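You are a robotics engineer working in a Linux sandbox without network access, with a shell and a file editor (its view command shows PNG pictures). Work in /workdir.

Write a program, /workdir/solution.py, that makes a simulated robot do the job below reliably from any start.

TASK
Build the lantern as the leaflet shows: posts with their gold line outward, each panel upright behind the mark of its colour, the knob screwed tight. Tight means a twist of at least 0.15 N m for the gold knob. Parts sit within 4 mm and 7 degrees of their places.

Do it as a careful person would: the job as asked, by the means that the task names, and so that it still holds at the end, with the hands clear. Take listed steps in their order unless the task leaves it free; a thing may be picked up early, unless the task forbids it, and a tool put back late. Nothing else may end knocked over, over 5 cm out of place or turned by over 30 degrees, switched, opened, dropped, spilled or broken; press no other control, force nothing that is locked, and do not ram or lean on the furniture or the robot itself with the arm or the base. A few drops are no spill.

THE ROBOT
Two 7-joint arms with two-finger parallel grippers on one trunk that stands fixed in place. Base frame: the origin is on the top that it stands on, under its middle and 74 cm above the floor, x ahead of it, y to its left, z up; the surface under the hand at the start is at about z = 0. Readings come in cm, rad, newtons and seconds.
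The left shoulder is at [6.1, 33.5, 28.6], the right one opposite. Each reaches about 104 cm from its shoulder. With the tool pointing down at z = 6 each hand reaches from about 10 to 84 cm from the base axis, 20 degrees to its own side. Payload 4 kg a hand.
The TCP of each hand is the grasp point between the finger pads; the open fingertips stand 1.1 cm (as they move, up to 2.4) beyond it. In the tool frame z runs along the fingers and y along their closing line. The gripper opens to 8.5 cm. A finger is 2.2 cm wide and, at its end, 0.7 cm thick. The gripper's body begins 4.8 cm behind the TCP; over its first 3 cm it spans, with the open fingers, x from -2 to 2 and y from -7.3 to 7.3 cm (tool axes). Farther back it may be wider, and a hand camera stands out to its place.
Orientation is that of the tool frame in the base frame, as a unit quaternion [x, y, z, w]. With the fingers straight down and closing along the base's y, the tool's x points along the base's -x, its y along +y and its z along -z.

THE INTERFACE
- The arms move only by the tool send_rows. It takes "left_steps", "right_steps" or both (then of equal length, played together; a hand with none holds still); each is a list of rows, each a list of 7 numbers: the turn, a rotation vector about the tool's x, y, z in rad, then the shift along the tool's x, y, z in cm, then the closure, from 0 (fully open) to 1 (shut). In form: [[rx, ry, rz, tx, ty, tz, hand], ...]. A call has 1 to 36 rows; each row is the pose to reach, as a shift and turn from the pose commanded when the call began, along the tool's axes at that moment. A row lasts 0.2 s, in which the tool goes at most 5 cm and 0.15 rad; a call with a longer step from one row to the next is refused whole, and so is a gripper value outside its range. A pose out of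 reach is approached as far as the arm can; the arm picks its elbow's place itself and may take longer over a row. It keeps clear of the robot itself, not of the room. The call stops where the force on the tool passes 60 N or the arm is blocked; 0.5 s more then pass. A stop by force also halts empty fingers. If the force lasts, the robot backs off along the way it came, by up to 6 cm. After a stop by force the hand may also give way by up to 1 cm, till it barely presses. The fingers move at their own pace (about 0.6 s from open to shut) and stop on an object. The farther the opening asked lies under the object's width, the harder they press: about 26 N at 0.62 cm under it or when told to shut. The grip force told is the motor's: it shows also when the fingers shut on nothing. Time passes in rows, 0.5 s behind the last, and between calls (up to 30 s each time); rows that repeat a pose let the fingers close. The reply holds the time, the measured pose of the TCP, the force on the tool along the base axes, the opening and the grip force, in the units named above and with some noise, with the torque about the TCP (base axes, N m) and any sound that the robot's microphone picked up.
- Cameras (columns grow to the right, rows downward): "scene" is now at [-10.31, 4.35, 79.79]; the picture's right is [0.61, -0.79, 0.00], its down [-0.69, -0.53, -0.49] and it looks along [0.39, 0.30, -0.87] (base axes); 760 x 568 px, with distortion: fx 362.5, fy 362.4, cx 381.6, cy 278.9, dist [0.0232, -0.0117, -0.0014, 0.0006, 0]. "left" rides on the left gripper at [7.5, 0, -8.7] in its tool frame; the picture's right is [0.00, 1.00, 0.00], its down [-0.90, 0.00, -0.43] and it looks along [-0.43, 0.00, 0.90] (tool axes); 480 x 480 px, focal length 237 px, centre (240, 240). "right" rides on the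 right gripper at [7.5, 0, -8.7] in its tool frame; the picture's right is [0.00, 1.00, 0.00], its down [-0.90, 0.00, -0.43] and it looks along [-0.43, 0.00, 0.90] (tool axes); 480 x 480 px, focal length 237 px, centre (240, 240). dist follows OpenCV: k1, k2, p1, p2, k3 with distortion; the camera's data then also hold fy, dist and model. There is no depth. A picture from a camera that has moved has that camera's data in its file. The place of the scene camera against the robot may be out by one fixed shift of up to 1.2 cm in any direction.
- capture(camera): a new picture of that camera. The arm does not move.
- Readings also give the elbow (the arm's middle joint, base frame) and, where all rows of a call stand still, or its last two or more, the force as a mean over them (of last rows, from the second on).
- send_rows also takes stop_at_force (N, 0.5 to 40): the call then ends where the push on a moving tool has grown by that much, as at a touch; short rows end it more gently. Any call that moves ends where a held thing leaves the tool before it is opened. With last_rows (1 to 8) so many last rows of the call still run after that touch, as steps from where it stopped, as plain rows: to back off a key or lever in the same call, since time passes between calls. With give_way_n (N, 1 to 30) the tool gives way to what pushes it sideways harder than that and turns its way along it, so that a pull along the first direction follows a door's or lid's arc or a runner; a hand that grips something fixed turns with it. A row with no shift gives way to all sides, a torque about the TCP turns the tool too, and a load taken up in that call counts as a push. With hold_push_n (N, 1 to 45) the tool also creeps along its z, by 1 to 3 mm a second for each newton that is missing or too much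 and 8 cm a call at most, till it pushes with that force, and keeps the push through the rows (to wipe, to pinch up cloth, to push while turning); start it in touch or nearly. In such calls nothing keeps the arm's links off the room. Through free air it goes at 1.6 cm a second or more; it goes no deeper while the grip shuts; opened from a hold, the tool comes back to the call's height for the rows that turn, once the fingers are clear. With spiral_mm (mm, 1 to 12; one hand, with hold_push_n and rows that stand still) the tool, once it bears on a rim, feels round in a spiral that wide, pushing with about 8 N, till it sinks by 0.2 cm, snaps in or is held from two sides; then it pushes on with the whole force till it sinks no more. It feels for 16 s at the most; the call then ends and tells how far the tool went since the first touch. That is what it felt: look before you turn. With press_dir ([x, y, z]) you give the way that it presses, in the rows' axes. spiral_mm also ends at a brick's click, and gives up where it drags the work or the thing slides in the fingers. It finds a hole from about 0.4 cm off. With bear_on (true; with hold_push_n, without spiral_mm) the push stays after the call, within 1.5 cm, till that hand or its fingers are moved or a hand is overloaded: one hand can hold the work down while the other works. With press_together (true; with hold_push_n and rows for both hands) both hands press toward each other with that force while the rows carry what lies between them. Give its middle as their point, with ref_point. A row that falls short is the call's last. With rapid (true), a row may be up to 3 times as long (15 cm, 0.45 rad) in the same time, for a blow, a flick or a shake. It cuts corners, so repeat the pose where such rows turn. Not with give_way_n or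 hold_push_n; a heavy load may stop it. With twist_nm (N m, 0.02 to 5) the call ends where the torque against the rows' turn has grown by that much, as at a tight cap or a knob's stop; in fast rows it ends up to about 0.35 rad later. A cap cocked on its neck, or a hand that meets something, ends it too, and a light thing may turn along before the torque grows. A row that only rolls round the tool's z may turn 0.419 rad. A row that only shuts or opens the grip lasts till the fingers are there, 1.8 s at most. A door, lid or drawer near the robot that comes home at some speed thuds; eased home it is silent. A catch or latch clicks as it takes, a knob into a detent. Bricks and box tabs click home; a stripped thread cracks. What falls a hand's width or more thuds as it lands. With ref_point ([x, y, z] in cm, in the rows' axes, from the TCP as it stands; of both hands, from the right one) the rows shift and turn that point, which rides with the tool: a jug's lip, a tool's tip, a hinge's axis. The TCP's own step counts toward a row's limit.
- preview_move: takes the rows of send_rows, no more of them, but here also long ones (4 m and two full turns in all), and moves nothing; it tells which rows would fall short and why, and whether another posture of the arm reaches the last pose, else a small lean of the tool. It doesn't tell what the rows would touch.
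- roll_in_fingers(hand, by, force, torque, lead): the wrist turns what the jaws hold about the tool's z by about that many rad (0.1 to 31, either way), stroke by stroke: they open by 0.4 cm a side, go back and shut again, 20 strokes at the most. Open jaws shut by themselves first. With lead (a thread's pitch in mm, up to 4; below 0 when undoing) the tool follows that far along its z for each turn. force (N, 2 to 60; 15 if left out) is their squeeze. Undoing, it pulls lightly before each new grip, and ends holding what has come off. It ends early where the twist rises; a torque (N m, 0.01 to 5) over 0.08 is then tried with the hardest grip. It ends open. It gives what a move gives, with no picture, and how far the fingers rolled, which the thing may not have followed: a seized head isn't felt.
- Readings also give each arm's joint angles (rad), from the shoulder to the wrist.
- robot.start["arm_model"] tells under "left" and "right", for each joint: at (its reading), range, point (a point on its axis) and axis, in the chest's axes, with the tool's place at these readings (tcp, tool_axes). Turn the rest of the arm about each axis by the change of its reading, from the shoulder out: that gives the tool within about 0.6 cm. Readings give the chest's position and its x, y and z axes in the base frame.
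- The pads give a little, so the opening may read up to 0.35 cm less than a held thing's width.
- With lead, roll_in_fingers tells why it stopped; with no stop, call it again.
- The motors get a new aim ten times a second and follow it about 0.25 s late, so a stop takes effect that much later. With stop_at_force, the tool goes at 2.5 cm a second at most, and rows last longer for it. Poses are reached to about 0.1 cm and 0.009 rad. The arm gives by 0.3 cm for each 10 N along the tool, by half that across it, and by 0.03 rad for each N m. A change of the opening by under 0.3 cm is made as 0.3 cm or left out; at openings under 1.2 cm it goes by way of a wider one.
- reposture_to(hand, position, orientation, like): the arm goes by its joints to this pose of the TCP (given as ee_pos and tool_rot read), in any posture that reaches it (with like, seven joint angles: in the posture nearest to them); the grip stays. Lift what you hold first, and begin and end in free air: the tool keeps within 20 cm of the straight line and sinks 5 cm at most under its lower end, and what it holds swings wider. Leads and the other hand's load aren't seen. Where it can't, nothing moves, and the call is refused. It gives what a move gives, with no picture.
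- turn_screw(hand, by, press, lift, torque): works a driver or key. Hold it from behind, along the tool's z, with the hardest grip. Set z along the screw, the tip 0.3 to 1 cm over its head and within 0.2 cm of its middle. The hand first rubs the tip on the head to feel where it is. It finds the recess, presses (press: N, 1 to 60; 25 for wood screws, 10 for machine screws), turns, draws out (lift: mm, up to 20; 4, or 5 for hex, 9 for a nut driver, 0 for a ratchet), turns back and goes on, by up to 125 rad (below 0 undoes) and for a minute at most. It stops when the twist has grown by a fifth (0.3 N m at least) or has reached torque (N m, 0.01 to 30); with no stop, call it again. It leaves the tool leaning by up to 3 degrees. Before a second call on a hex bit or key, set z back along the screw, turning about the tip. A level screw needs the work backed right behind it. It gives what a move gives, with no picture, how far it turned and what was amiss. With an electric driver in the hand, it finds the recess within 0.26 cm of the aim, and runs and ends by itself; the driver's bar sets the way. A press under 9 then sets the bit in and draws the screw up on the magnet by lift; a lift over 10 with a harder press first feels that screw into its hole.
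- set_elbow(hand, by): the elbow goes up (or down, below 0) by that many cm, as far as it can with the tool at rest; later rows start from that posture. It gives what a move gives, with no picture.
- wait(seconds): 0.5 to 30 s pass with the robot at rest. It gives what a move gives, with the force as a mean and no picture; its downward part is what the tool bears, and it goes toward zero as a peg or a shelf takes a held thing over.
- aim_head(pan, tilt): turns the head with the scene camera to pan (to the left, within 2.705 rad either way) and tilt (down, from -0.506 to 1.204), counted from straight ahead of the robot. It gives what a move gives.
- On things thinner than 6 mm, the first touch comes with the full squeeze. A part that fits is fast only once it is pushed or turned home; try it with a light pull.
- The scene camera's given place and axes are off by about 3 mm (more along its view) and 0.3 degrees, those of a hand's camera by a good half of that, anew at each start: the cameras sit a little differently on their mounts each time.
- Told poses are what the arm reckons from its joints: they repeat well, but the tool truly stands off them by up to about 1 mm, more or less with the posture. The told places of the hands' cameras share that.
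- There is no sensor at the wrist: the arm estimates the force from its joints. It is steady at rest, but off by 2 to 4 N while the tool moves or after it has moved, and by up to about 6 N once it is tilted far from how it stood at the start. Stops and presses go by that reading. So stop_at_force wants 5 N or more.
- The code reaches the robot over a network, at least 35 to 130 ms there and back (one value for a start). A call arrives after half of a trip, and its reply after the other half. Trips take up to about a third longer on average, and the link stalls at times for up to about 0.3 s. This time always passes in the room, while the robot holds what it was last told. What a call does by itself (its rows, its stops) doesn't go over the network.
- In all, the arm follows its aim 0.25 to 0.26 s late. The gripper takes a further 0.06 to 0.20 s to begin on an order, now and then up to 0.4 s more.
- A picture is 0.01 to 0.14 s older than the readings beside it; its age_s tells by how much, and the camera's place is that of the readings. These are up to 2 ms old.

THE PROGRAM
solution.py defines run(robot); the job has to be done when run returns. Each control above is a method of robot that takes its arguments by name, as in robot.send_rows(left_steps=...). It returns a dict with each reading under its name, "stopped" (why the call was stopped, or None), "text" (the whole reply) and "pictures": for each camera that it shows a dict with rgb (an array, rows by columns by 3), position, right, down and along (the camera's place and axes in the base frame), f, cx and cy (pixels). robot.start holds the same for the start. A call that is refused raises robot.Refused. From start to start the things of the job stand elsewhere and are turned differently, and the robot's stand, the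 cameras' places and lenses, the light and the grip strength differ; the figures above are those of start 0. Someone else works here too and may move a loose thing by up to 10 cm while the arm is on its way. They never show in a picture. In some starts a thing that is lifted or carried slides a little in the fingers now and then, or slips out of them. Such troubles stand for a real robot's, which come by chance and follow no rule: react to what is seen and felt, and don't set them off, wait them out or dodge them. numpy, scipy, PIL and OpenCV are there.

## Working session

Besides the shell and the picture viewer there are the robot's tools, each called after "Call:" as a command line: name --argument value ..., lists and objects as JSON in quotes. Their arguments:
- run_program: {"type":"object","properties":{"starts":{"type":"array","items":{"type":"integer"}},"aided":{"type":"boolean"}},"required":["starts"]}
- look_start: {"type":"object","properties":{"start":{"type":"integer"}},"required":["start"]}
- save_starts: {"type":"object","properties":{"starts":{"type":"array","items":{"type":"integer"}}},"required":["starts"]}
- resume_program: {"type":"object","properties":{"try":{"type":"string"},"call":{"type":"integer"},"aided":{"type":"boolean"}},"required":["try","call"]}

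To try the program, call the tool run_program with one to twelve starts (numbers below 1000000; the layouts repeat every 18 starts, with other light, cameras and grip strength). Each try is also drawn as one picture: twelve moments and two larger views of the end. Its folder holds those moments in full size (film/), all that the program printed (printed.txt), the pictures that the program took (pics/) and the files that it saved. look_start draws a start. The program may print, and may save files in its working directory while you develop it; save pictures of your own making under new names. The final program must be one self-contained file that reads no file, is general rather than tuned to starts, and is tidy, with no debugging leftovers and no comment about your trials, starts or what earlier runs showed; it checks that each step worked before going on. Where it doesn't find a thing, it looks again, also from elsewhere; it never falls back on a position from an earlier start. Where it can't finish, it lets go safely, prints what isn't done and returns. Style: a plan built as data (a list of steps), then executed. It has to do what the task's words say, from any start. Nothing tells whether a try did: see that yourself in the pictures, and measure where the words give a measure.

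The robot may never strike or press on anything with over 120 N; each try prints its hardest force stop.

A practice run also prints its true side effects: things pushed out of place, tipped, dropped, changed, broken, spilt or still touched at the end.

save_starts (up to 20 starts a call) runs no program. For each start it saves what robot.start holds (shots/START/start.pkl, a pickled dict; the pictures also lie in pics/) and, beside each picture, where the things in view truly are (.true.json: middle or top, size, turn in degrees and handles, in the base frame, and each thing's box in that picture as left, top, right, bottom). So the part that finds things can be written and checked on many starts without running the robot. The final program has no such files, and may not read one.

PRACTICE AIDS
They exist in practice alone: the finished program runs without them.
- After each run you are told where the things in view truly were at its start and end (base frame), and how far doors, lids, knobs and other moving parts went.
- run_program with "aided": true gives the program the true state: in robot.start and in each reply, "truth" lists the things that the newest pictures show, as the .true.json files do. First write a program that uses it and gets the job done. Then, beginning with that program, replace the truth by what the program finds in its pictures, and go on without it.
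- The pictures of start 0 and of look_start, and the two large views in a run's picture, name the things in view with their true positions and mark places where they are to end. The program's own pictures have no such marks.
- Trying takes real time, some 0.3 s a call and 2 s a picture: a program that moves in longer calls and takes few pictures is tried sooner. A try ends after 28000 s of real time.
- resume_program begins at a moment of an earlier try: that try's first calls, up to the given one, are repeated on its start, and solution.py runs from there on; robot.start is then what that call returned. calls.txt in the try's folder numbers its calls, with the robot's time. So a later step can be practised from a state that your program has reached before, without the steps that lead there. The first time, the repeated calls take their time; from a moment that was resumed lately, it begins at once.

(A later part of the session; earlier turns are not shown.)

```bash
cd /workdir; wc -l src/*.py dev/*.py; cat dev/build.sh; cat src/a_geometry.py src/b_things.py
```

```text
   198 src/a_geometry.py
   127 src/b_things.py
   150 src/c_arm.py
   316 src/d_vision.py
   217 src/e_plan.py
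   307 src/f_room.py
   428 src/g_build.py
    94 src/z_dev.py
    63 dev/base.py
    11 dev/crop.py
    17 dev/e1.py
    10 dev/ed.py
    64 dev/env.py
    20 dev/exp_survey.py
    92 dev/kin.py
    13 dev/lows.py
    10 dev/mont.py
     2 dev/patch.py
    15 dev/patch_knob.py
    10 dev/shares.py
    70 dev/sim.py
    25 dev/sim2.py
    16 dev/stops.py
    12 dev/t1.py
    18 dev/t10.py
    10 dev/t11.py
    24 dev/t12.py
    18 dev/t13.py
    32 dev/t14.py
    12 dev/t15.py
    19 dev/t16.py
     9 dev/t17.py
    22 dev/t18.py
     8 dev/t19.py
    14 dev/t2.py
    17 dev/t20.py
    30 dev/t21.py
    15 dev/t22.py
    20 dev/t23.py
    13 dev/t24.py
    13 dev/t25.py
    29 dev/t3.py
    21 dev/t4.py
    12 dev/t5.py
    25 dev/t6.py
    31 dev/t7.py
    29 dev/t8.py
    26 dev/t9.py
   117 dev/vis.py
  2871 total
#!/bin/bash
cd /workdir/src
{ for f in a_geometry b_things c_arm d_vision e_plan f_room g_build; do cat $f.py; [ $f != g_build ] && printf '\n\n'; done
if [ "$1" != clean ]; then cat ../dev/patch.py z_dev.py; fi; } > /workdir/solution.py
python -m py_compile /workdir/solution.py; rm -rf /workdir/__pycache__
"""Builds the six-sided lantern with the left arm and its hand camera.

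Lengths are in cm and angles in rad; poses are 4 x 4 matrices in the base frame.
Every thing is a set of convex pieces, which serve to find it in pictures and to
keep the arm clear of it.
"""
from collections import namedtuple
from contextlib import suppress
from copy import copy
from functools import lru_cache, partial
from itertools import combinations, product

import cv2
import numpy as np
from scipy.linalg import eigvalsh
from scipy.optimize import linear_sum_assignment
from scipy.sparse.csgraph import dijkstra
from scipy.spatial import ConvexHull, cKDTree
from scipy.spatial.transform import Rotation


class Trouble(Exception):
    """A step did not work out as planned."""


class NoWay(Trouble):
    """The arm can't get somewhere; nothing has moved."""


class Slipped(Trouble):
    """The held part has left the fingers."""


# ---------------------------------------------------------------- geometry

X, Y, Z = np.eye(3)
DEG = np.pi / 180
SIXTH = np.pi / 3
inv, norm = np.linalg.inv, np.linalg.norm


def shift(x=0.0, y=0.0, z=0.0):
    pose = np.eye(4)
    pose[:3, 3] = x, y, z
    return pose


def spin(axis, angle=1.0):
    pose = np.eye(4)
    pose[:3, :3] = cv2.Rodrigues(np.asarray(axis, float) * angle)[0]
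    return pose


def screw(six):
    """The pose for a shift and a rotation vector."""
    return shift(*six[:3]) @ spin(six[3:])


def unscrew(pose):
    return np.r_[pose[:3, 3], Rotation.from_matrix(pose[:3, :3]).as_rotvec()]


def moved(pose, points):
    return points @ pose[:3, :3].T + pose[:3, 3]


def thinned(points, pitch):
    return points[np.unique(np.round(points / pitch), axis=0, return_index=True)[1]]


def heading(pose):
    return np.arctan2(pose[1, 0], pose[0, 0])


def tilt(pose):
    return np.arccos(np.clip(pose[2, 2], -1, 1))


def turns(pose, count):
    return [pose @ spin(Z, k * 2 * np.pi / count) for k in range(count)]


def pointing_down(yaw, lean):
    """A tool that points down; a lean above 0 puts its camera on the under side."""
    return spin(Z, yaw) @ spin(Y, np.pi - lean)


class Piece:
    """A convex solid of one colour."""

    def __init__(self, points, colour=None, pose=np.eye(4)):
        points = moved(pose, np.array(points, float))
        hull = ConvexHull(points)
        self.colour = colour
        self.corners = points[hull.vertices]
        self.triangles = points[hull.simplices]
        self.planes = hull.equations[np.unique(hull.equations.round(3) + 0.0, axis=0, return_index=True)[1]]

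    def edges(self):
        """Each edge's two ends and the normals of its two faces."""
        on = abs(self.corners @ self.planes[:, :3].T + self.planes[:, 3]) < 2e-3
        for i, j in combinations(range(len(on)), 2):
            faces = self.planes[on[i] & on[j], :3]
            if len(faces) == 2:
                yield self.corners[i], self.corners[j], faces[0], faces[1]

    def skin(self, pitch):
        """Points all over the surface, about pitch apart."""
        points = []
        for a, b, c in self.triangles:
            n = int(np.ceil(max(norm(b - a), norm(c - a), norm(c - b)) / pitch))
            u, v = (np.array([(i, j) for i in range(n + 1) for j in range(n + 1 - i)]) / n).T
            points.append(a + u[:, None] * (b - a) + v[:, None] * (c - a))
        return thinned(np.concatenate([self.corners] + points), pitch / 1.3)


def box(xs, ys, zs, colour=None, pose=np.eye(4)):
    """A box; a single number for xs or ys is a width about the middle."""
    xs, ys = ((-s / 2, s / 2) if np.isscalar(s) else s for s in (xs, ys))
    return Piece(list(product(xs, ys, zs)), colour, pose)


def lathe(sides, profile, colour=None, pose=np.eye(4)):
    """A many-sided solid from (radius, height) pairs, with a corner on the x axis."""
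    angles = np.arange(sides) * 2 * np.pi / sides
    return Piece([(r * np.cos(a), r * np.sin(a), z) for r, z in profile for a in angles], colour, pose)


def rounded(sides, profile, colour):
    """A many-sided solid with a face across the x axis."""
    return lathe(sides, profile, colour, spin(Z, np.pi / sides))


class Solid:
    """Several convex pieces, for quick tests on many points."""

    def __init__(self, pieces):
        self.pieces = pieces
        self.planes = np.concatenate([p.planes for p in pieces])
        self.firsts = np.cumsum([0] + [len(p.planes) for p in pieces[:-1]])
        self.corners = np.concatenate([p.corners for p in pieces])
        self.first_corners = np.cumsum([0] + [len(p.corners) for p in pieces[:-1]])
        self.low, self.high = self.corners.min(0), self.corners.max(0)
        self.middle = (self.low + self.high) / 2
        self.radius = norm(self.corners - self.middle, axis=1).max()

    def distances(self, points):
        """From each point to each piece."""
        return np.maximum.reduceat(points @ self.planes[:, :3].T + self.planes[:, 3], self.firsts, axis=1)

    def hides(self, points, eye, slack=0.03):
        """Which points lie behind the solid as seen from the eye."""
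        rays = points - eye
        height = self.planes[:, :3] @ eye + self.planes[:, 3] + slack
        rate = rays @ self.planes[:, :3].T
        cross = -height / np.where(abs(rate) < 1e-9, 1e-9, rate)
        enter = np.maximum.reduceat(np.where(rate <= -1e-9, cross, 0), self.firsts, axis=1)
        leave = np.minimum.reduceat(np.where(rate > -1e-9, cross, 1), self.firsts, axis=1)
        return (np.maximum(enter, 0) < np.minimum(leave, 1)).any(1)


# ---------------------------------------------------------------- the hand

OPEN = 8.5


def linkage(width):
    """The angle of the finger links and the place (y, z) of a fingertip's pivot."""
    angle = np.arccos((width / 2 - 0.57) / np.hypot(3.7, 4.4)) - np.arctan2(4.4, 3.7)
    return angle, np.array([width / 2 + 0.75, -7.75 + 3.7 * np.sin(angle) + 4.4 * np.cos(angle)])


def fingertip(width):
    """How far the fingertips stand beyond the TCP."""
    return linkage(width)[1][1] + 4.45


@lru_cache(None)
def hand(width):
    """The gripper, its camera and the wrist in the tool frame."""
    angle, pivot = linkage(width)
    driver, spring = np.array([3.06, -8.35]), np.array([1.32, -7.75])
    knuckle = driver + 3.17 * np.array([np.cos(angle - 0.12), np.sin(angle - 0.12)])
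    coupler = pivot + (1.8, -0.65)
    ring = np.array([(np.cos(a), np.sin(a)) for a in np.arange(8) * np.pi / 4])
    pad = [(width / 2 + y, pivot[1] + z) for y, z in ((0, 0.6), (0, 4.45), (0.7, 4.45), (1.35, 1.4))]
    outlines = [(1.1, pad),
                (1.35, [*(pivot + 0.6 * ring), *(coupler + 0.6 * ring), pad[3]]),
                (1.95, [*(pivot + 0.55 * ring), *(spring + 0.55 * ring)]),
                (1.4, [*(driver + 0.8 * ring), *(knuckle + 0.8 * ring), *(coupler + 0.6 * ring)])]
    fingers = [Piece([(x, side * y, z) for y, z in outline for x in (-half, half)])
               for half, outline in outlines for side in (-1, 1)]
    return Solid(fingers + [box(4.0, 4.6, (-8, -4.8)),
                            lathe(12, [(2.2, -6.5), (3.9, -9.5), (3.9, -14.2)]),
                            box((-5.7, 0), 5.0, (-13, -8)),
                            box((0, 10.0), 4.8, (-12.5, -8)),
                            box((0, 8.5), 10.0, (-19.5, -14.5)),
                            lathe(10, [(5.0, -14.2), (5.0, -32)])])
# ---------------------------------------------------------------- the things

FOOT_TOP, ROD_TOP, RING = 2.0, 19.7, 7.2
TENON, SHOULDER, POST_LENGTH = 1.4, 12.35, 13.6
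PANEL_HEIGHT, FRAME, PLATE, ROOF_TOP = 10.8, 0.43, 0.8, 4.6
CROWN_SEAT, ROOF_SEAT = FOOT_TOP - TENON + SHOULDER, 14.5
KNOB_SEAT = ROOF_SEAT + ROOF_TOP
CORNERS = [spin(Z, k * SIXTH) @ shift(RING) for k in range(6)]
SIDES = [spin(Z, (k + 0.5) * SIXTH) for k in range(6)]
POST_RACK = (9.5, 15.9, 2.4)
POST_SLOTS = [shift(x, y, 0.9) for x, y in product((-2.5, 2.5), (-5.5, 0, 5.5))]
PANEL_SLOTS = [shift(x, y, 0.6) for x, y in product((-4.2, 4.2), (-4.0, 0, 4.0))]
# Spots (x, z) on a panel's face that are redder (1) or less red (-1) than its ground: blossoms or a coin.
PANEL_PRINTS = {"cream": (1, [(-0.8, 8.95), (-1.65, 5.1), (1.35, 6.6), (1.45, 3.2)]),
                "red": (-1, [(-1.1, 6.9), (1.1, 6.9), (-0.8, 7.7), (0.8, 7.7)])}


def post_pieces():
    body = (TENON, SHOULDER)
    core = [(0.61, 0), (0.234, 0.655), (-0.684, 0.125), (-0.684, -0.125), (0.234, -0.655)]
    pieces = [Piece([(x, y, z) for x, y in core for z in body], "red"),
              box(1.08, 1.08, (0, TENON), "tan"),
              rounded(4, [(0.495, SHOULDER), (0.495, POST_LENGTH - 0.4), (0.18, POST_LENGTH)], "tan")]
    for side, rail in product((-1, 1), ((0.28, 0.53), (-0.53, -0.28))):
        pieces.append(box((0.3, 0.96), rail, body, "red", spin(Z, side * 2 * SIXTH)))
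    return pieces


def either_way_up(length, count):
    return turns(np.eye(4), count) + turns(shift(z=length) @ spin(X, np.pi), count)


class Shape:
    """What all things of one kind share: their solid, edges and points to look at.

    rests are the poses in which it is searched for on the table; likenesses are
    the turns after which it looks much the same from afar. A framed thing is darker
    than its prints and its surroundings, so that each edge has a known bright side.
    """

    def __init__(self, pieces, prints=(), repeat=2 * np.pi, pitch=1.0, rests=(np.eye(4),), likenesses=(np.eye(4),), framed=False):
        self.solid, self.repeat, self.rests, self.likenesses = Solid(pieces), repeat, rests, likenesses
        self.hull = Piece(self.solid.corners)
        self.skin = thinned(np.concatenate([piece.skin(max(pitch, 0.9)) for piece in pieces]), 0.5)
        lines = [(a, b, first, second, (first + second) * framed) for piece in pieces for a, b, first, second in piece.edges()]
        for piece in prints:
            face = pieces[0].planes[(pieces[0].planes @ np.r_[piece.corners.mean(0), 1]).argmax(), :3]
            lines += [(a, b, face, -face, (face - first - second) * framed) for a, b, first, second in piece.edges()
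                      if max(first @ face, second @ face) > 0.99]
        edges = np.array([(a + (b - a) * part, (b - a) / norm(b - a), *rest) for a, b, *rest in lines
                          for part in np.linspace(0, 1, 2 * int(norm(b - a) / pitch * 2 + 1) + 1)[1::2]])
        point, _, first, second, _ = edges.transpose(1, 0, 2)
        bare = [self.solid.distances(point + 0.02 * way).min(1) > 0
                for way in (first + second, 2 * first - second, 2 * second - first)]
        self.edges = edges[np.all(bare, axis=0) | ((first * second).sum(1) < -0.99)]
        probes = []
        for piece in [*pieces, *prints]:
            for point in piece.skin(pitch):
                normal = piece.planes[piece.planes @ np.r_[point, 1] > -1e-3, :3].mean(0)
                inward = (piece.corners.mean(0) - point) * (0.12 if piece in pieces else 0.4)
                probes.append((point + inward, normal, piece.colour))
        self.probes, self.normals, self.colours = map(np.array, zip(*probes))


SHAPES = {
    "foot": Shape([lathe(6, [(9.2, 0), (9.2, FOOT_TOP)], "brown"), lathe(8, [(0.3, FOOT_TOP), (0.3, ROD_TOP)], "any")],
                  [box(1.2, 1.2, (FOOT_TOP - 0.02, FOOT_TOP), "any", corner) for corner in CORNERS]
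                  + [box((6.8, 7.68), 3.68, (FOOT_TOP - 0.02, FOOT_TOP), "mark", side) for side in SIDES], SIXTH),
    "crown": Shape([lathe(6, [(9.0, 0), (9.0, PLATE)], "brown"), lathe(6, [(2.0, PLATE), (2.0, 2.55), (1.72, 2.8)], "brown")],
                   [box(0.86, 0.86, (PLATE - 0.02, PLATE), "brown", corner) for corner in CORNERS], SIXTH),
    "roof": Shape([lathe(6, [(10.0, 0), (10.0, 0.8), (2.4, 3.2)], "red"), rounded(20, [(1.46, 3.2), (1.46, ROOF_TOP)], "red")],
                  repeat=SIXTH),
    "lamp": Shape([rounded(24, [(2.02, 0), (2.02, 2.8)], "white"), rounded(24, [(1.62, 2.8), (1.45, 4.2), (0.87, 4.8)], "gold")],
                  repeat=0, pitch=0.7),
    "knob": Shape([rounded(20, [(1.28, 0), (1.37, 0.12), (1.37, 1.35), (0.6, 1.8)], "gold"),
                   rounded(20, [(0.6, 1.8), (0.88, 2.28), (0.85, 2.72), (0.15, 3.3)], "gold")],
                  repeat=0, pitch=0.6, rests=(np.eye(4), shift(-1, 0, 1.33) @ spin(Y, np.pi / 2))),
    "post": Shape(post_pieces(), pitch=0.6, rests=(), likenesses=either_way_up(POST_LENGTH, 12)),
    "panel": Shape([box(6.2, 0.4, (0, PANEL_HEIGHT), "any")],
                   [box(6.2 - 2 * FRAME, (0.18, 0.2), (FRAME, PANEL_HEIGHT - FRAME), "any", side) for side in turns(np.eye(4), 2)],
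                   np.pi, 0.8, rests=(), likenesses=either_way_up(PANEL_HEIGHT, 2), framed=True),
    "post rack": Shape([box(*POST_RACK[:2], (0, POST_RACK[2]), "tan")], repeat=np.pi),
    "panel rack": Shape([box(17.0, 11.5, (0, 2.2), "tan")], repeat=np.pi),
    "carton": Shape([box(22.0, 15.0, (0, 12.0), "tan")], repeat=np.pi, pitch=2.5),
    "leaflet": Shape([Piece([(x, y, z) for x, z in ((7, 0), (-7, 0), (-7, 26.6)) for y in (-21, 21)], "white")], pitch=2.5),
}


class Thing:
    """One thing in the room; it moves with its holder, if it has one."""

    def __init__(self, kind, pose, holder=None):
        self.kind, self.shape, self.pose = kind, SHAPES[kind], pose
        self.holder, self.load, self.colour = None, [], None
        self.put_on(holder)

    def put_on(self, holder):
        if self.holder:
            self.holder.load.remove(self)
        if holder:
            holder.load.append(self)
        self.holder = holder

    @property
    def group(self):
        return [self, *self.load]

    @property
    def place(self):
        return self.pose[:3, 3]

    @property
    def middle(self):
        return moved(self.pose, self.shape.solid.middle)

    def move_to(self, pose):
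        change = pose @ inv(self.pose)
        for thing in self.group:
            thing.pose = change @ thing.pose

    def laid_flat(self, faces):
        """The nearest pose in which it lies on the table on one of some planes of its hull."""
        face = faces[(faces[:, :3] @ self.pose[2, :3]).argmin()]
        normal = self.pose[:3, :3] @ face[:3]
        axis = np.cross(Z, normal)
        pose = shift(*self.middle) @ spin(axis / max(norm(axis), 1e-9), np.arccos(min(-normal[2], 1))) @ shift(*-self.middle) @ self.pose
        return shift(z=-face[3] - pose[2, 3]) @ pose
```

```bash
cd /workdir; cat src/c_arm.py
```

```text
# ---------------------------------------------------------------- the arm

class Chain:
    """Forward and inverse kinematics of one arm."""

    def __init__(self, start, side):
        model = start["arm_model"][side]
        axes, origin = np.array(start["chest axes"], float).T, np.array(start["chest position"], float)
        self.at = np.array(model["at"])
        self.low, self.high = np.array(model["range"]).T
        self.points = np.array(model["point"]) @ axes.T + origin
        self.axes = np.array(model["axis"]) @ axes.T
        self.axes /= norm(self.axes, axis=1)[:, None]
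        self.tcp = axes @ model["tcp"] + origin
        self.tool = Rotation.from_matrix(axes @ np.array(model["tool_axes"]).T).as_matrix()
        self.base = self.points[0, :2]
        self.shoulder = np.r_[self.base, self.points[1, 2]]
        upright, points, _ = self.forward(np.zeros(7))
        self.links = np.diff([*points[1::2, 2], upright[2, 3]])

    def forward(self, angles):
        """The tool's pose, and a point on each joint's axis and its direction."""
        turn, offset = np.eye(3), np.zeros(3)
        points, axes = np.empty((7, 3)), np.empty((7, 3))
        for i in range(7):
            points[i], axes[i] = turn @ self.points[i] + offset, turn @ self.axes[i]
            turn = turn @ cv2.Rodrigues(self.axes[i] * (angles[i] - self.at[i]))[0]
            offset = points[i] - turn @ self.points[i]
        pose = shift(*(turn @ self.tcp + offset))
        pose[:3, :3] = turn @ self.tool
        return pose, points, axes

    def postures(self, pose, swivel):
        """Joint angles for a pose with the third joint at swivel, the links' small side offsets left out."""
        wrist = pose[:3, 3] - self.links[2] * pose[:3, 2] - self.shoulder
        upper, lower = self.links[:2]
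        bend = np.arccos(np.clip((wrist @ wrist - upper ** 2 - lower ** 2) / (2 * upper * lower), -1, 1))
        ahead, aside = lower * np.sin(bend) * np.cos(swivel), lower * np.sin(bend) * np.sin(swivel)
        out = wrist[0] ** 2 + wrist[1] ** 2 - aside ** 2
        if out < 25 or not 0.3 < bend < self.high[3]:
            return []
        swing = np.arctan2(aside, out ** 0.5) - np.arctan2(wrist[1], wrist[0])
        pitch = np.arctan2(out ** 0.5, wrist[2]) - np.arctan2(ahead, upper + lower * np.cos(bend))
        rest = (spin(Z, -swing) @ spin(Y, pitch) @ spin(Z, swivel) @ spin(Y, bend)).T[:3, :3] @ pose[:3, :3]
        both = [np.array([swing, pitch, swivel, bend, np.arctan2(flip * rest[1, 2], flip * rest[0, 2]),
                          flip * np.arccos(np.clip(rest[2, 2], -1, 1)), np.arctan2(-flip * rest[2, 1], flip * rest[2, 0])])
                for flip in (1, -1)]
        return [angles for angles in both if (abs(angles) < self.high - 0.09).all() and abs(swing) < 2.4]

    def reach(self, pose, near):
        """The posture for a pose that follows on from a near one, or None."""
        return next((angles for angles in self.postures(pose, near[2]) if abs(angles - near).max() < 1.3), None)

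    def exact(self, pose, angles):
        """Corrects a posture for the links' side offsets."""
        for _ in range(3):
            now, points, axes = self.forward(angles)
            error = np.r_[(pose - now)[:3, 3] / 30, unscrew(pose @ inv(now))[3:]]
            jacobian = np.c_[np.cross(axes, now[:3, 3] - points) / 30, axes].T
            angles = angles + jacobian.T @ np.linalg.solve(jacobian @ jacobian.T + 1e-3 * np.eye(6), error)
        return angles


class Arm:
    """Moves one arm and keeps track of what it was last told and what it read."""

    def __init__(self, robot, side):
        self.robot, self.side = robot, side
        self.chain = Chain(robot.start, side)
        self.reply = robot.start
        self.aim = self.pose
        self.closure = 1 - self.opening / OPEN
        self.held = 0

    def reading(self, name):
        return np.array(self.reply[f"{self.side}_{name}"], float)

    @property
    def pose(self):
        pose = shift(*self.reading("ee_pos"))
        pose[:3, :3] = Rotation.from_quat(self.reading("tool_rot")).as_matrix()
        return pose

    @property
    def angles(self):
        return self.reading("joint angles")

    @property
    def width(self):
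        return float(self.reading("gripper_width"))

    @property
    def opening(self):
        """The width to the nearest mm, for the hand's shape."""
        return round(min(self.width, OPEN), 1)

    def call(self, control, aim, **arguments):
        """Runs one control; tells whether it was stopped."""
        try:
            self.reply = getattr(self.robot, control)(**arguments)
        except self.robot.Refused as refusal:
            raise NoWay(f"the robot refused a move ({refusal})")
        stopped = self.reply["stopped"]
        self.aim = self.pose if stopped or aim is None else aim
        if "left the tool" in (stopped or "") or self.width < self.held / 2:
            self.held = 0
            raise Slipped("the part slipped out of the fingers")
        return bool(stopped)

    def rows(self, poses, **options):
        rows = [[*map(float, np.roll(unscrew(inv(self.aim) @ pose), 3)), self.closure] for pose in poses]
        return self.call("send_rows", None if "hold_push_n" in options else poses[-1], **{f"{self.side}_steps": rows}, **options)

    def line(self, goal, step=2.5, **options):
        """Goes straight to a pose and rests there; tells whether it was stopped on the way."""
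        start, way = self.aim, unscrew(inv(self.aim) @ goal)
        count = int(max(1, np.ceil(norm(way[:3]) / step), np.ceil(norm(way[3:]) / 0.12)))
        poses = [start @ screw(way * k / count) for k in range(1, count + 1)] + [goal]
        return any(self.rows(poses[i:i + 36], **options) for i in range(0, len(poses), 36))

    def is_at(self, goal):
        miss = unscrew(inv(goal) @ self.pose)
        return norm(miss[:3]) < 0.35 and norm(miss[3:]) < 0.04

    def go(self, goal, step=2.5, **options):
        """A straight move that has to arrive."""
        for _ in range(2):
            if self.line(goal, step, **options):
                raise Trouble("the hand met something on its way")
            if self.is_at(goal):
                return
            self.aim = self.pose
        raise Trouble("the arm fell short of its aim")

    def go_to(self, place):
        self.go(shift(*(place - self.aim[:3, 3])) @ self.aim, step=2)

    def grip(self, width):
        self.closure, self.held = float(1 - width / OPEN), 0
        self.rows([self.aim] * 4)

    def swing(self, angles, pose=None):
        """Goes by the joints to a posture."""
        pose = self.chain.forward(angles)[0] if pose is None else pose
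        if self.call("reposture_to", pose, hand=self.side, position=pose[:3, 3].tolist(),
                     orientation=Rotation.from_matrix(pose[:3, :3]).as_quat().tolist(), like=angles.tolist()):
            raise Trouble("the arm met something on its way")
        if not self.is_at(pose):
            self.aim = self.pose
            raise Trouble("the arm fell short of its aim")
```

```bash
cd /workdir; cat src/d_vision.py
```

```text
# ---------------------------------------------------------------- pictures

COLOURS = ["table", "any", "red", "brown", "tan", "white", "gold", "cream", "mark"]


def ramp(value, low, high):
    return np.clip((value - low) / (high - low), 0, 1)


def colour_maps(rgb, free):
    """How much each pixel speaks for (+) or against (-) each colour, judged against the blue table."""
    logs = np.log(rgb + 4)
    blue = free & (logs[..., 2] - logs[..., 0] > 0.2) & (logs[..., 2] - logs[..., 1] > 0.07) & (rgb[..., 2] > 45)
    if blue.sum() > 3000:
        logs = logs - np.median(logs[blue], axis=0) + np.log([104, 128, 154])
    warm, cool, light = logs[..., 0] - logs[..., 1], logs[..., 2] - logs[..., 1], logs[..., 1] - np.log(128)
    table = ramp(cool - warm, 0.14, 0.26) * ramp(cool, 0.03, 0.1)
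    red = ramp(warm, 0.4, 0.65) * ramp(light + warm, -0.55, -0.3)
    brown = ramp(warm, -0.02, 0.08) * ramp(light + warm, 0.2, -0.1) * ramp(cool, -0.4, -0.25) * (1 - red)
    yellow = ramp(warm, 0.0, 0.08) * ramp(warm, 0.65, 0.45)
    tan = yellow * ramp(cool, -0.1, -0.2) * ramp(cool, -0.85, -0.65) * ramp(light, -0.9, -0.5)
    gold = yellow * ramp(cool, -0.35, -0.6)
    white = ramp(abs(warm), 0.18, 0.1) * ramp(abs(cool + 0.05), 0.25, 0.15) * ramp(light, -0.1, 0.15)
    cream = ramp(abs(warm - 0.22), 0.28, 0.2) * ramp(abs(cool + 0.12), 0.17, 0.1) * ramp(light, -0.9, -0.3)
    against = [1 - table, red, brown, tan, white, gold, cream, np.maximum(red, ramp(light, 0.1, 0.3) * (1 - table))]
    return np.stack([1.3 * table - 0.3] + [colour - table for colour in against], -1).astype(np.float32)


@lru_cache(None)
def hand_mask(width, eye, focal, size):
    """Which pixels of the hand camera the hand itself leaves free."""
    eye = np.reshape(eye, (4, 4))
    u, v = np.meshgrid(*[(np.arange(0, size, 4) + 2 - size / 2) / focal] * 2)
    far = moved(eye, 40 * np.c_[u.ravel(), v.ravel(), np.ones(u.size)])
    hidden = Solid(hand(width).pieces[:-3]).hides(far, eye[:3, 3], slack=-0.15).reshape(u.shape)
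    return cv2.resize(hidden.astype(np.float32), (size, size)) == 0


class Picture:
    """A picture of the hand camera; mount is the shared correction to the camera's told pose."""

    def __init__(self, data, tool, width, mount):
        self.told = shift(*data["position"])
        self.told[:3, :3] = Rotation.from_matrix(np.array([data["right"], data["down"], data["along"]]).T).as_matrix()
        self.mount, self.focal = mount, data["f"]
        self.centre = np.array([data["cx"], data["cy"]]) - 0.5
        self.size = len(data["rgb"])
        self.rgb = cv2.GaussianBlur(np.asarray(data["rgb"], np.float32), (0, 0), 0.7)
        self.eye = inv(tool) @ self.told
        self.free = hand_mask(width, tuple(self.eye.round(2).ravel()), self.focal, self.size)
        self.maps = colour_maps(self.rgb, self.free)

    def imagined(self, tool):
        """The same camera with the tool elsewhere, to tell what would be in view."""
        other = copy(self)
        other.told = tool @ self.eye
        return other

    @property
    def pose(self):
        return self.told @ screw(self.mount)

    def pixels(self, points):
        local = moved(inv(self.pose), points)
        return local[..., :2] / np.maximum(local[..., 2:], 0.01) * self.focal + self.centre

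    def cells(self, points, free):
        """The nearest row and column for each point, and whether the picture shows that place."""
        u, v = np.moveaxis(np.clip(self.pixels(points) + 0.5, 0, self.size - 1).astype(int), -1, 0)
        return v, u, (np.minimum(u, v) > 2) & (np.maximum(u, v) < self.size - 3) & free[v, u]

    def sample(self, pixels):
        flat = pixels.reshape(len(pixels), -1, 2).astype(np.float32)
        return cv2.remap(self.rgb, flat, None, cv2.INTER_LINEAR, borderMode=cv2.BORDER_REPLICATE).reshape(*pixels.shape[:-1], 3)

    def shows(self, points, things):
        """Which points are in view and hidden by none of the things."""
        shown = self.cells(points, self.free)[2]
        for thing in things:
            back, solid = inv(thing.pose), thing.shape.solid
            local, eye = moved(back, points), moved(back, self.pose[:3, 3])
            rays = local - eye
            near = shown & (norm(np.cross(rays, solid.middle - eye), axis=1) < solid.radius * norm(rays, axis=1))
            if near.any():
                shown[near] = ~solid.hides(local[near], eye)
        return shown

    def without(self, things, margin=0):
        """The free pixels that show none of the things."""
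        free = self.free.astype(np.uint8)
        for thing in things:
            for piece in thing.shape.solid.pieces:
                points = moved(thing.pose, piece.corners)
                points = points[moved(inv(self.pose), points)[:, 2] > 1]
                if len(points) > 2:
                    cv2.fillConvexPoly(free, cv2.convexHull(self.pixels(points).round().astype(np.int32)), 0)
        return cv2.erode(free, np.ones((2 * margin + 1,) * 2)) > 0


# ---------------------------------------------------------------- finding things by colour

def colour_codes(thing):
    return np.array([COLOURS.index(thing.colour or colour) for colour in thing.shape.colours])


def probes_of(thing, rest, members):
    """Points to look at on a thing in a resting pose, and on the table round it, with their colours."""
    parts = [(rest @ inv(thing.pose) @ member.pose, member.shape) for member in members]
    points = np.concatenate([moved(pose, shape.probes) for pose, shape in parts])
    normals = np.concatenate([shape.normals @ pose[:3, :3].T for pose, shape in parts])
    colours = np.concatenate([colour_codes(member) for member in members])
    outline = moved(rest, thing.shape.solid.corners)[:, :2]
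    outline = outline[ConvexHull(outline).vertices]
    for a, b in zip(outline, np.roll(outline, -1, 0)):
        out = np.r_[b[1] - a[1], a[0] - b[0], 0] / norm(b - a)
        rim = np.c_[np.linspace(a, b, int(norm(b - a)) + 3)[1:-1], np.zeros(int(norm(b - a)) + 1)] + 0.7 * out
        points, normals = np.r_[points, rim], np.r_[normals, [out + 0.3 * Z] * len(rim)]
        colours = np.r_[colours, [0] * len(rim)]
    keep = normals[:, 2] > -0.5
    for pose, shape in parts[1:]:
        keep &= (colours == 0) | ~shape.solid.hides(moved(inv(pose), points + 0.6 * normals), moved(inv(pose), 200 * Z))
    keep = np.flatnonzero(keep)
    keep = np.random.default_rng(0).permutation(keep)
    rank = np.array([(colours[keep[:i]] == colours[k]).sum() for i, k in enumerate(keep)])
    keep = keep[np.argsort(rank, kind="stable")][:min(200, (rank < 80).sum())]
    return points[keep], normals[keep], colours[keep]


def colour_score(places, probes, pictures, masks):
    """How well the colours agree, from -1 to 1, for each (x, y, yaw)."""
    points, normals, colours = probes
    cos, sin = np.cos(places[:, 2:]), np.sin(places[:, 2:])

    def turned(v):
        return np.stack([cos * v[:, 0] - sin * v[:, 1], sin * v[:, 0] + cos * v[:, 1], 0 * cos + v[:, 2]], -1)

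    points, normals = turned(points) + places[:, None] * (1, 1, 0), turned(normals)
    total, count = 0, 0
    for picture, mask in zip(pictures, masks):
        v, u, seen = picture.cells(points, mask)
        seen &= np.einsum("ijk,ijk->ij", normals, picture.pose[:3, 3] - points) > 0
        total, count = total + picture.maps[v, u, colours] * seen, count + seen
    kinds = np.unique(colours)[:, None] == colours
    return ((total @ kinds.T) / (count @ kinds.T + 0.15 * kinds.sum(1))).mean(1)


def agreement(things, pictures, around):
    """How well the colours agree with some things where they are believed to be."""
    scores = []
    for thing, picture in product(things, pictures):
        points, normals = moved(thing.pose, thing.shape.probes), thing.shape.normals @ thing.pose[:3, :3].T
        shown = ((picture.pose[:3, 3] - points) * normals).sum(1) > 0
        shown[shown] = picture.shows((points + 0.5 * normals)[shown], around)
        v, u, _ = picture.cells(points[shown], picture.free)
        scores += list(picture.maps[v, u, colour_codes(thing)[shown]])
    return np.mean(scores or [0])


def leaders(places, scores, each, count):
    """The best places, but only a few from each part of the table."""
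    places = places[np.argsort(-scores)][:20 * count]
    cells = np.unique(places[:, :2] // 5, axis=0, return_inverse=True)[1].ravel()
    order = np.argsort(cells, kind="stable")
    rank = np.arange(len(order)) - np.searchsorted(cells[order], cells[order])
    return places[np.sort(order[rank < each])][:count]


def search(thing, pictures, known, middle, radius):
    """Likely places for a thing within a radius by its colours: (score, pose) pairs, the best first."""
    masks = [picture.without(known) for picture in pictures]
    taken = cKDTree(np.concatenate([[(1e3, 1e3)]] + [moved(t.pose, t.shape.skin)[:, :2] for t in known]))
    pitch = np.clip(thing.shape.solid.radius / 6, 0.7, 2.5)
    axis = np.arange(-radius, radius + pitch, pitch)
    grid = np.array([xy for xy in product(axis, axis) if np.hypot(*xy) <= radius]) + middle[:2]
    spots = [picture.cells(np.c_[grid, np.full(len(grid), 1.0)], mask) for picture, mask in zip(pictures, masks)]
    filled = sum(picture.maps[v, u, 1] * seen for picture, (v, u, seen) in zip(pictures, spots)) > 0
    grid = grid[filled & (taken.query(grid)[0] > 1.0)]
    rng, found = np.random.default_rng(0), []
    for rest in thing.shape.rests if len(grid) else ():
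        probes = probes_of(thing, rest, thing.group)
        repeat = thing.shape.repeat if tilt(rest) < 0.1 else 2 * np.pi
        yaws = np.arange(0, repeat + 1e-6, 0.2 if pitch > 1 else 0.5) + heading(thing.pose) - repeat / 2
        places = np.array([(*xy, yaw) for xy in grid for yaw in yaws
                           if thing.kind != "leaflet" or xy @ (np.cos(yaw), np.sin(yaw)) < 0])
        for count, each, keep in ((15, 40, 4000), (60, 8, 400), (None, 2, 24)):
            few = [array[:count] for array in probes]
            scores = np.concatenate([colour_score(chunk, few, pictures, masks)
                                     for chunk in np.array_split(places, len(places) // 10000 + 1)])
            places = leaders(places, scores, each, keep)
        for spread in (0.6, 0.5, 0.4, 0.25, 0.15, 0.1):
            trials = places + rng.normal(size=(16, *places.shape)) * spread * (pitch, pitch, 0.25 * (repeat > 0))
            trials[0] = places
            scores = colour_score(trials.reshape(-1, 3), probes, pictures, masks).reshape(16, -1)
            places = trials[scores.argmax(0), np.arange(len(places))]
        found += [(score, shift(*place[:2]) @ spin(Z, place[2]) @ rest) for score, place in zip(scores.max(0), places)]
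    return sorted(found, key=lambda pair: -pair[0])


def search_fallen(thing, pictures, known, middle, radius):
    """Likely poses for a thing that may lie or lean any way within a radius: (score, pose) pairs, the best first."""
    rng, solid = np.random.default_rng(0), thing.shape.solid
    few = rng.permutation(len(thing.shape.probes))[:120]
    probes, colours = thing.shape.probes[few] - solid.middle, colour_codes(thing)[few]
    main = np.bincount(colours).argmax()
    masks = [picture.without([other for other in known if other.shape.solid.high[2] > 3 or other.place[2] > 3], margin=2)
             for picture in pictures]

    def evidence(points, codes, normals=None):
        total, count = 0, 0
        for picture, mask in zip(pictures, masks):
            v, u, seen = picture.cells(points, mask)
            sight = points - picture.pose[:3, 3]
            facing = 1 if normals is None else abs(np.einsum("ijk,ijk->ij", normals, sight)) / norm(sight, axis=2)
            total, count = total + (picture.maps[v, u, codes] - 0.25) * seen * facing, count + seen
        return total / (count + 3) - (points[..., 2] < -0.2)

    def scores(places, count):
        axes = Rotation.from_rotvec(places[:, 3:]).as_matrix().transpose(0, 2, 1)
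        return evidence(probes[:count] @ axes + places[:, None, :3], colours[:count], thing.shape.normals[few[:count]] @ axes).mean(1)

    axis = np.arange(-radius, radius, 0.9)
    grid = np.stack(np.meshgrid(axis + middle[0], axis + middle[1], np.arange(0.5, 16, 0.9)), -1).reshape(-1, 3)
    places = np.repeat(leaders(grid, evidence(grid, main), 100, 500), 120, axis=0)
    places = np.c_[places, Rotation.random(len(places), random_state=0).as_rotvec()]
    for count, keep, spread in ((12, 600, 1.2), (25, 400, 1.0), (40, 200, 0.8), (40, 100, 0.6), (60, 60, 0.5),
                                (60, 40, 0.4), (120, 30, 0.3), (120, 30, 0.2), (120, 30, 0.1)):
        places = leaders(places, scores(places, count), keep // 3, keep)
        for _ in range(2):
            trials = places + rng.normal(size=(12, *places.shape)) * spread * np.repeat((1, 1.5 / solid.radius), 3)
            trials[0] = places
            places = trials[scores(trials.reshape(-1, 6), count).reshape(12, -1).argmax(0), np.arange(len(places))]
    found = [(score, screw(place) @ shift(*-solid.middle)) for score, place in zip(scores(places, None), places)]
    return sorted(found, key=lambda pair: -pair[0])


# ---------------------------------------------------------------- fitting things by their edges

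def visible_edges(picture, things, around):
    """Points on the outlines and creases that a picture should show, with the edges' directions and bright sides."""
    edges = np.concatenate([thing.shape.edges @ thing.pose[:3, :3].T + np.outer([1, 0, 0, 0, 0], thing.place)
                            for thing in things])
    point, along, first, second, bright = edges.transpose(1, 0, 2)
    sight = picture.pose[:3, 3] - point
    sight /= norm(sight, axis=1)[:, None]
    facing = np.sort([(first * sight).sum(1), (second * sight).sum(1)], axis=0)
    keep = (facing[1] > 0) & ((facing[0] < 0) | (facing[0] > 0.15) & ((first * second).sum(1) < 0.6) & ~bright.any(1))
    keep &= abs((along * sight).sum(1)) < 0.97
    keep[keep] = picture.shows(point[keep], around)
    return point[keep], along[keep], bright[keep]


def find_edges(picture, things, around, reach):
    """Looks across each visible edge for the step in colour: points, pixel normals, pixels, found."""
    point, along, bright = visible_edges(picture, things, around)
    if not len(point):
        return point, np.zeros((0, 2)), np.zeros((0, 2)), np.zeros(0, bool)
    pixel = picture.pixels(point)
    tangent = picture.pixels(point + 0.01 * along) - pixel
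    tangent /= norm(tangent, axis=1)[:, None]
    normal = tangent[:, ::-1] * (-1, 1)
    across = np.arange(-reach - 2, reach + 2.1, 0.25)
    spots = pixel[:, None, None] + normal[:, None, None] * across[:, None, None] + tangent[:, None, None] * [[-1], [0], [1]]
    profile = picture.sample(spots).mean(2)
    rise, across = profile[:, 4:] - profile[:, :-4], across[2:-2]
    lighter = ((picture.pixels(point + 0.01 * bright) - pixel) * normal).sum(1)
    slope = norm(rise, axis=-1) * (rise.sum(2) * lighter[:, None] >= 0)
    peaks = (slope >= np.roll(slope, 1, 1)) & (slope >= np.roll(slope, -1, 1)) & (abs(across) <= reach)
    best = (np.sqrt(slope) * peaks * np.exp(-(across / reach) ** 2)).argmax(1)
    height = (slope * peaks)[np.arange(len(best)), best]
    weight = np.clip(slope - 0.7 * height[:, None], 0, None) * (abs(across - across[best, None]) < 1.3) + 1e-9
    offset = (weight * across).sum(1) / weight.sum(1)
    return point, normal, pixel + normal * offset[:, None], height > 3


def fit(thing, pictures, around, play, frame=None, mount_play=(0,) * 6, reaches=(5, 3, 2, 1.5, 1.5), members=None):
    """Moves a thing until its edges lie on those in the pictures; gives the share that do, across its worst direction.

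    play is how far it is likely to be off along and about the axes of frame, by default its own pose.
    With mount_play the camera's mount is corrected along with it.
    """
    frame, play = thing.pose if frame is None else frame, np.r_[play, mount_play]
    axes, start, change = frame[:3, :3], inv(frame) @ thing.pose, np.zeros(12)
    for reach in reaches:
        rows, misses = [np.zeros((0, 12))], []
        pivot = frame[:3, 3] + axes @ (change * play)[:3]
        for picture in pictures:
            point, normal, pixel, found = find_edges(picture, members or thing.group, around, reach)
            local = moved(inv(picture.pose), point)
            slope = np.c_[normal, -(normal * local[:, :2]).sum(1) / local[:, 2]] * picture.focal / local[:, 2:]
            push = slope @ picture.pose[:3, :3].T
            rows.append(np.c_[push @ axes, np.cross(point - pivot, push) @ axes, -slope, -np.cross(local, slope)])
            misses += list(np.where(found, ((pixel - picture.pixels(point)) * normal).sum(1), 1e3))
        rows, misses, step = np.concatenate(rows), np.array(misses), np.zeros(12)
        ways, rows = (rows[:, :3] / norm(rows[:, :3], axis=1)[:, None])[:, play[:3] > 0], rows * play
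        if (misses < 1e3).sum() < 8:
            return 0.0
        for scale in np.geomspace(reach, max(0.35, reach / 5), 6):
            weight = 1 / (1 + ((misses - rows @ step) / scale) ** 2) ** 2
            step = np.linalg.solve((rows.T * weight) @ rows + np.eye(12), (rows.T * weight) @ misses - change)
        change += step
        thing.move_to(frame @ screw((change * play)[:6]) @ start)
        pictures[0].mount += (step * play)[6:]
    met, doubt = ways[abs(misses - rows @ step) < 0.8], 4 * np.eye(ways.shape[1])
    worst = eigvalsh(met.T @ met + doubt, ways.T @ ways + doubt)[0]
    return min(len(met) / (len(ways) + 8), worst + 0.15)


def best_fit(thing, starts, merit):
    """Fits a thing from several poses and leaves it at the best result, or the first of nearly equal ones."""
    results = []
    for start in starts:
        thing.move_to(start)
        results.append((merit() + 0.025 * (not results), thing.pose))
    best, pose = max(results, key=lambda result: result[0], default=(0, thing.pose))
    thing.move_to(pose)
    return best
```

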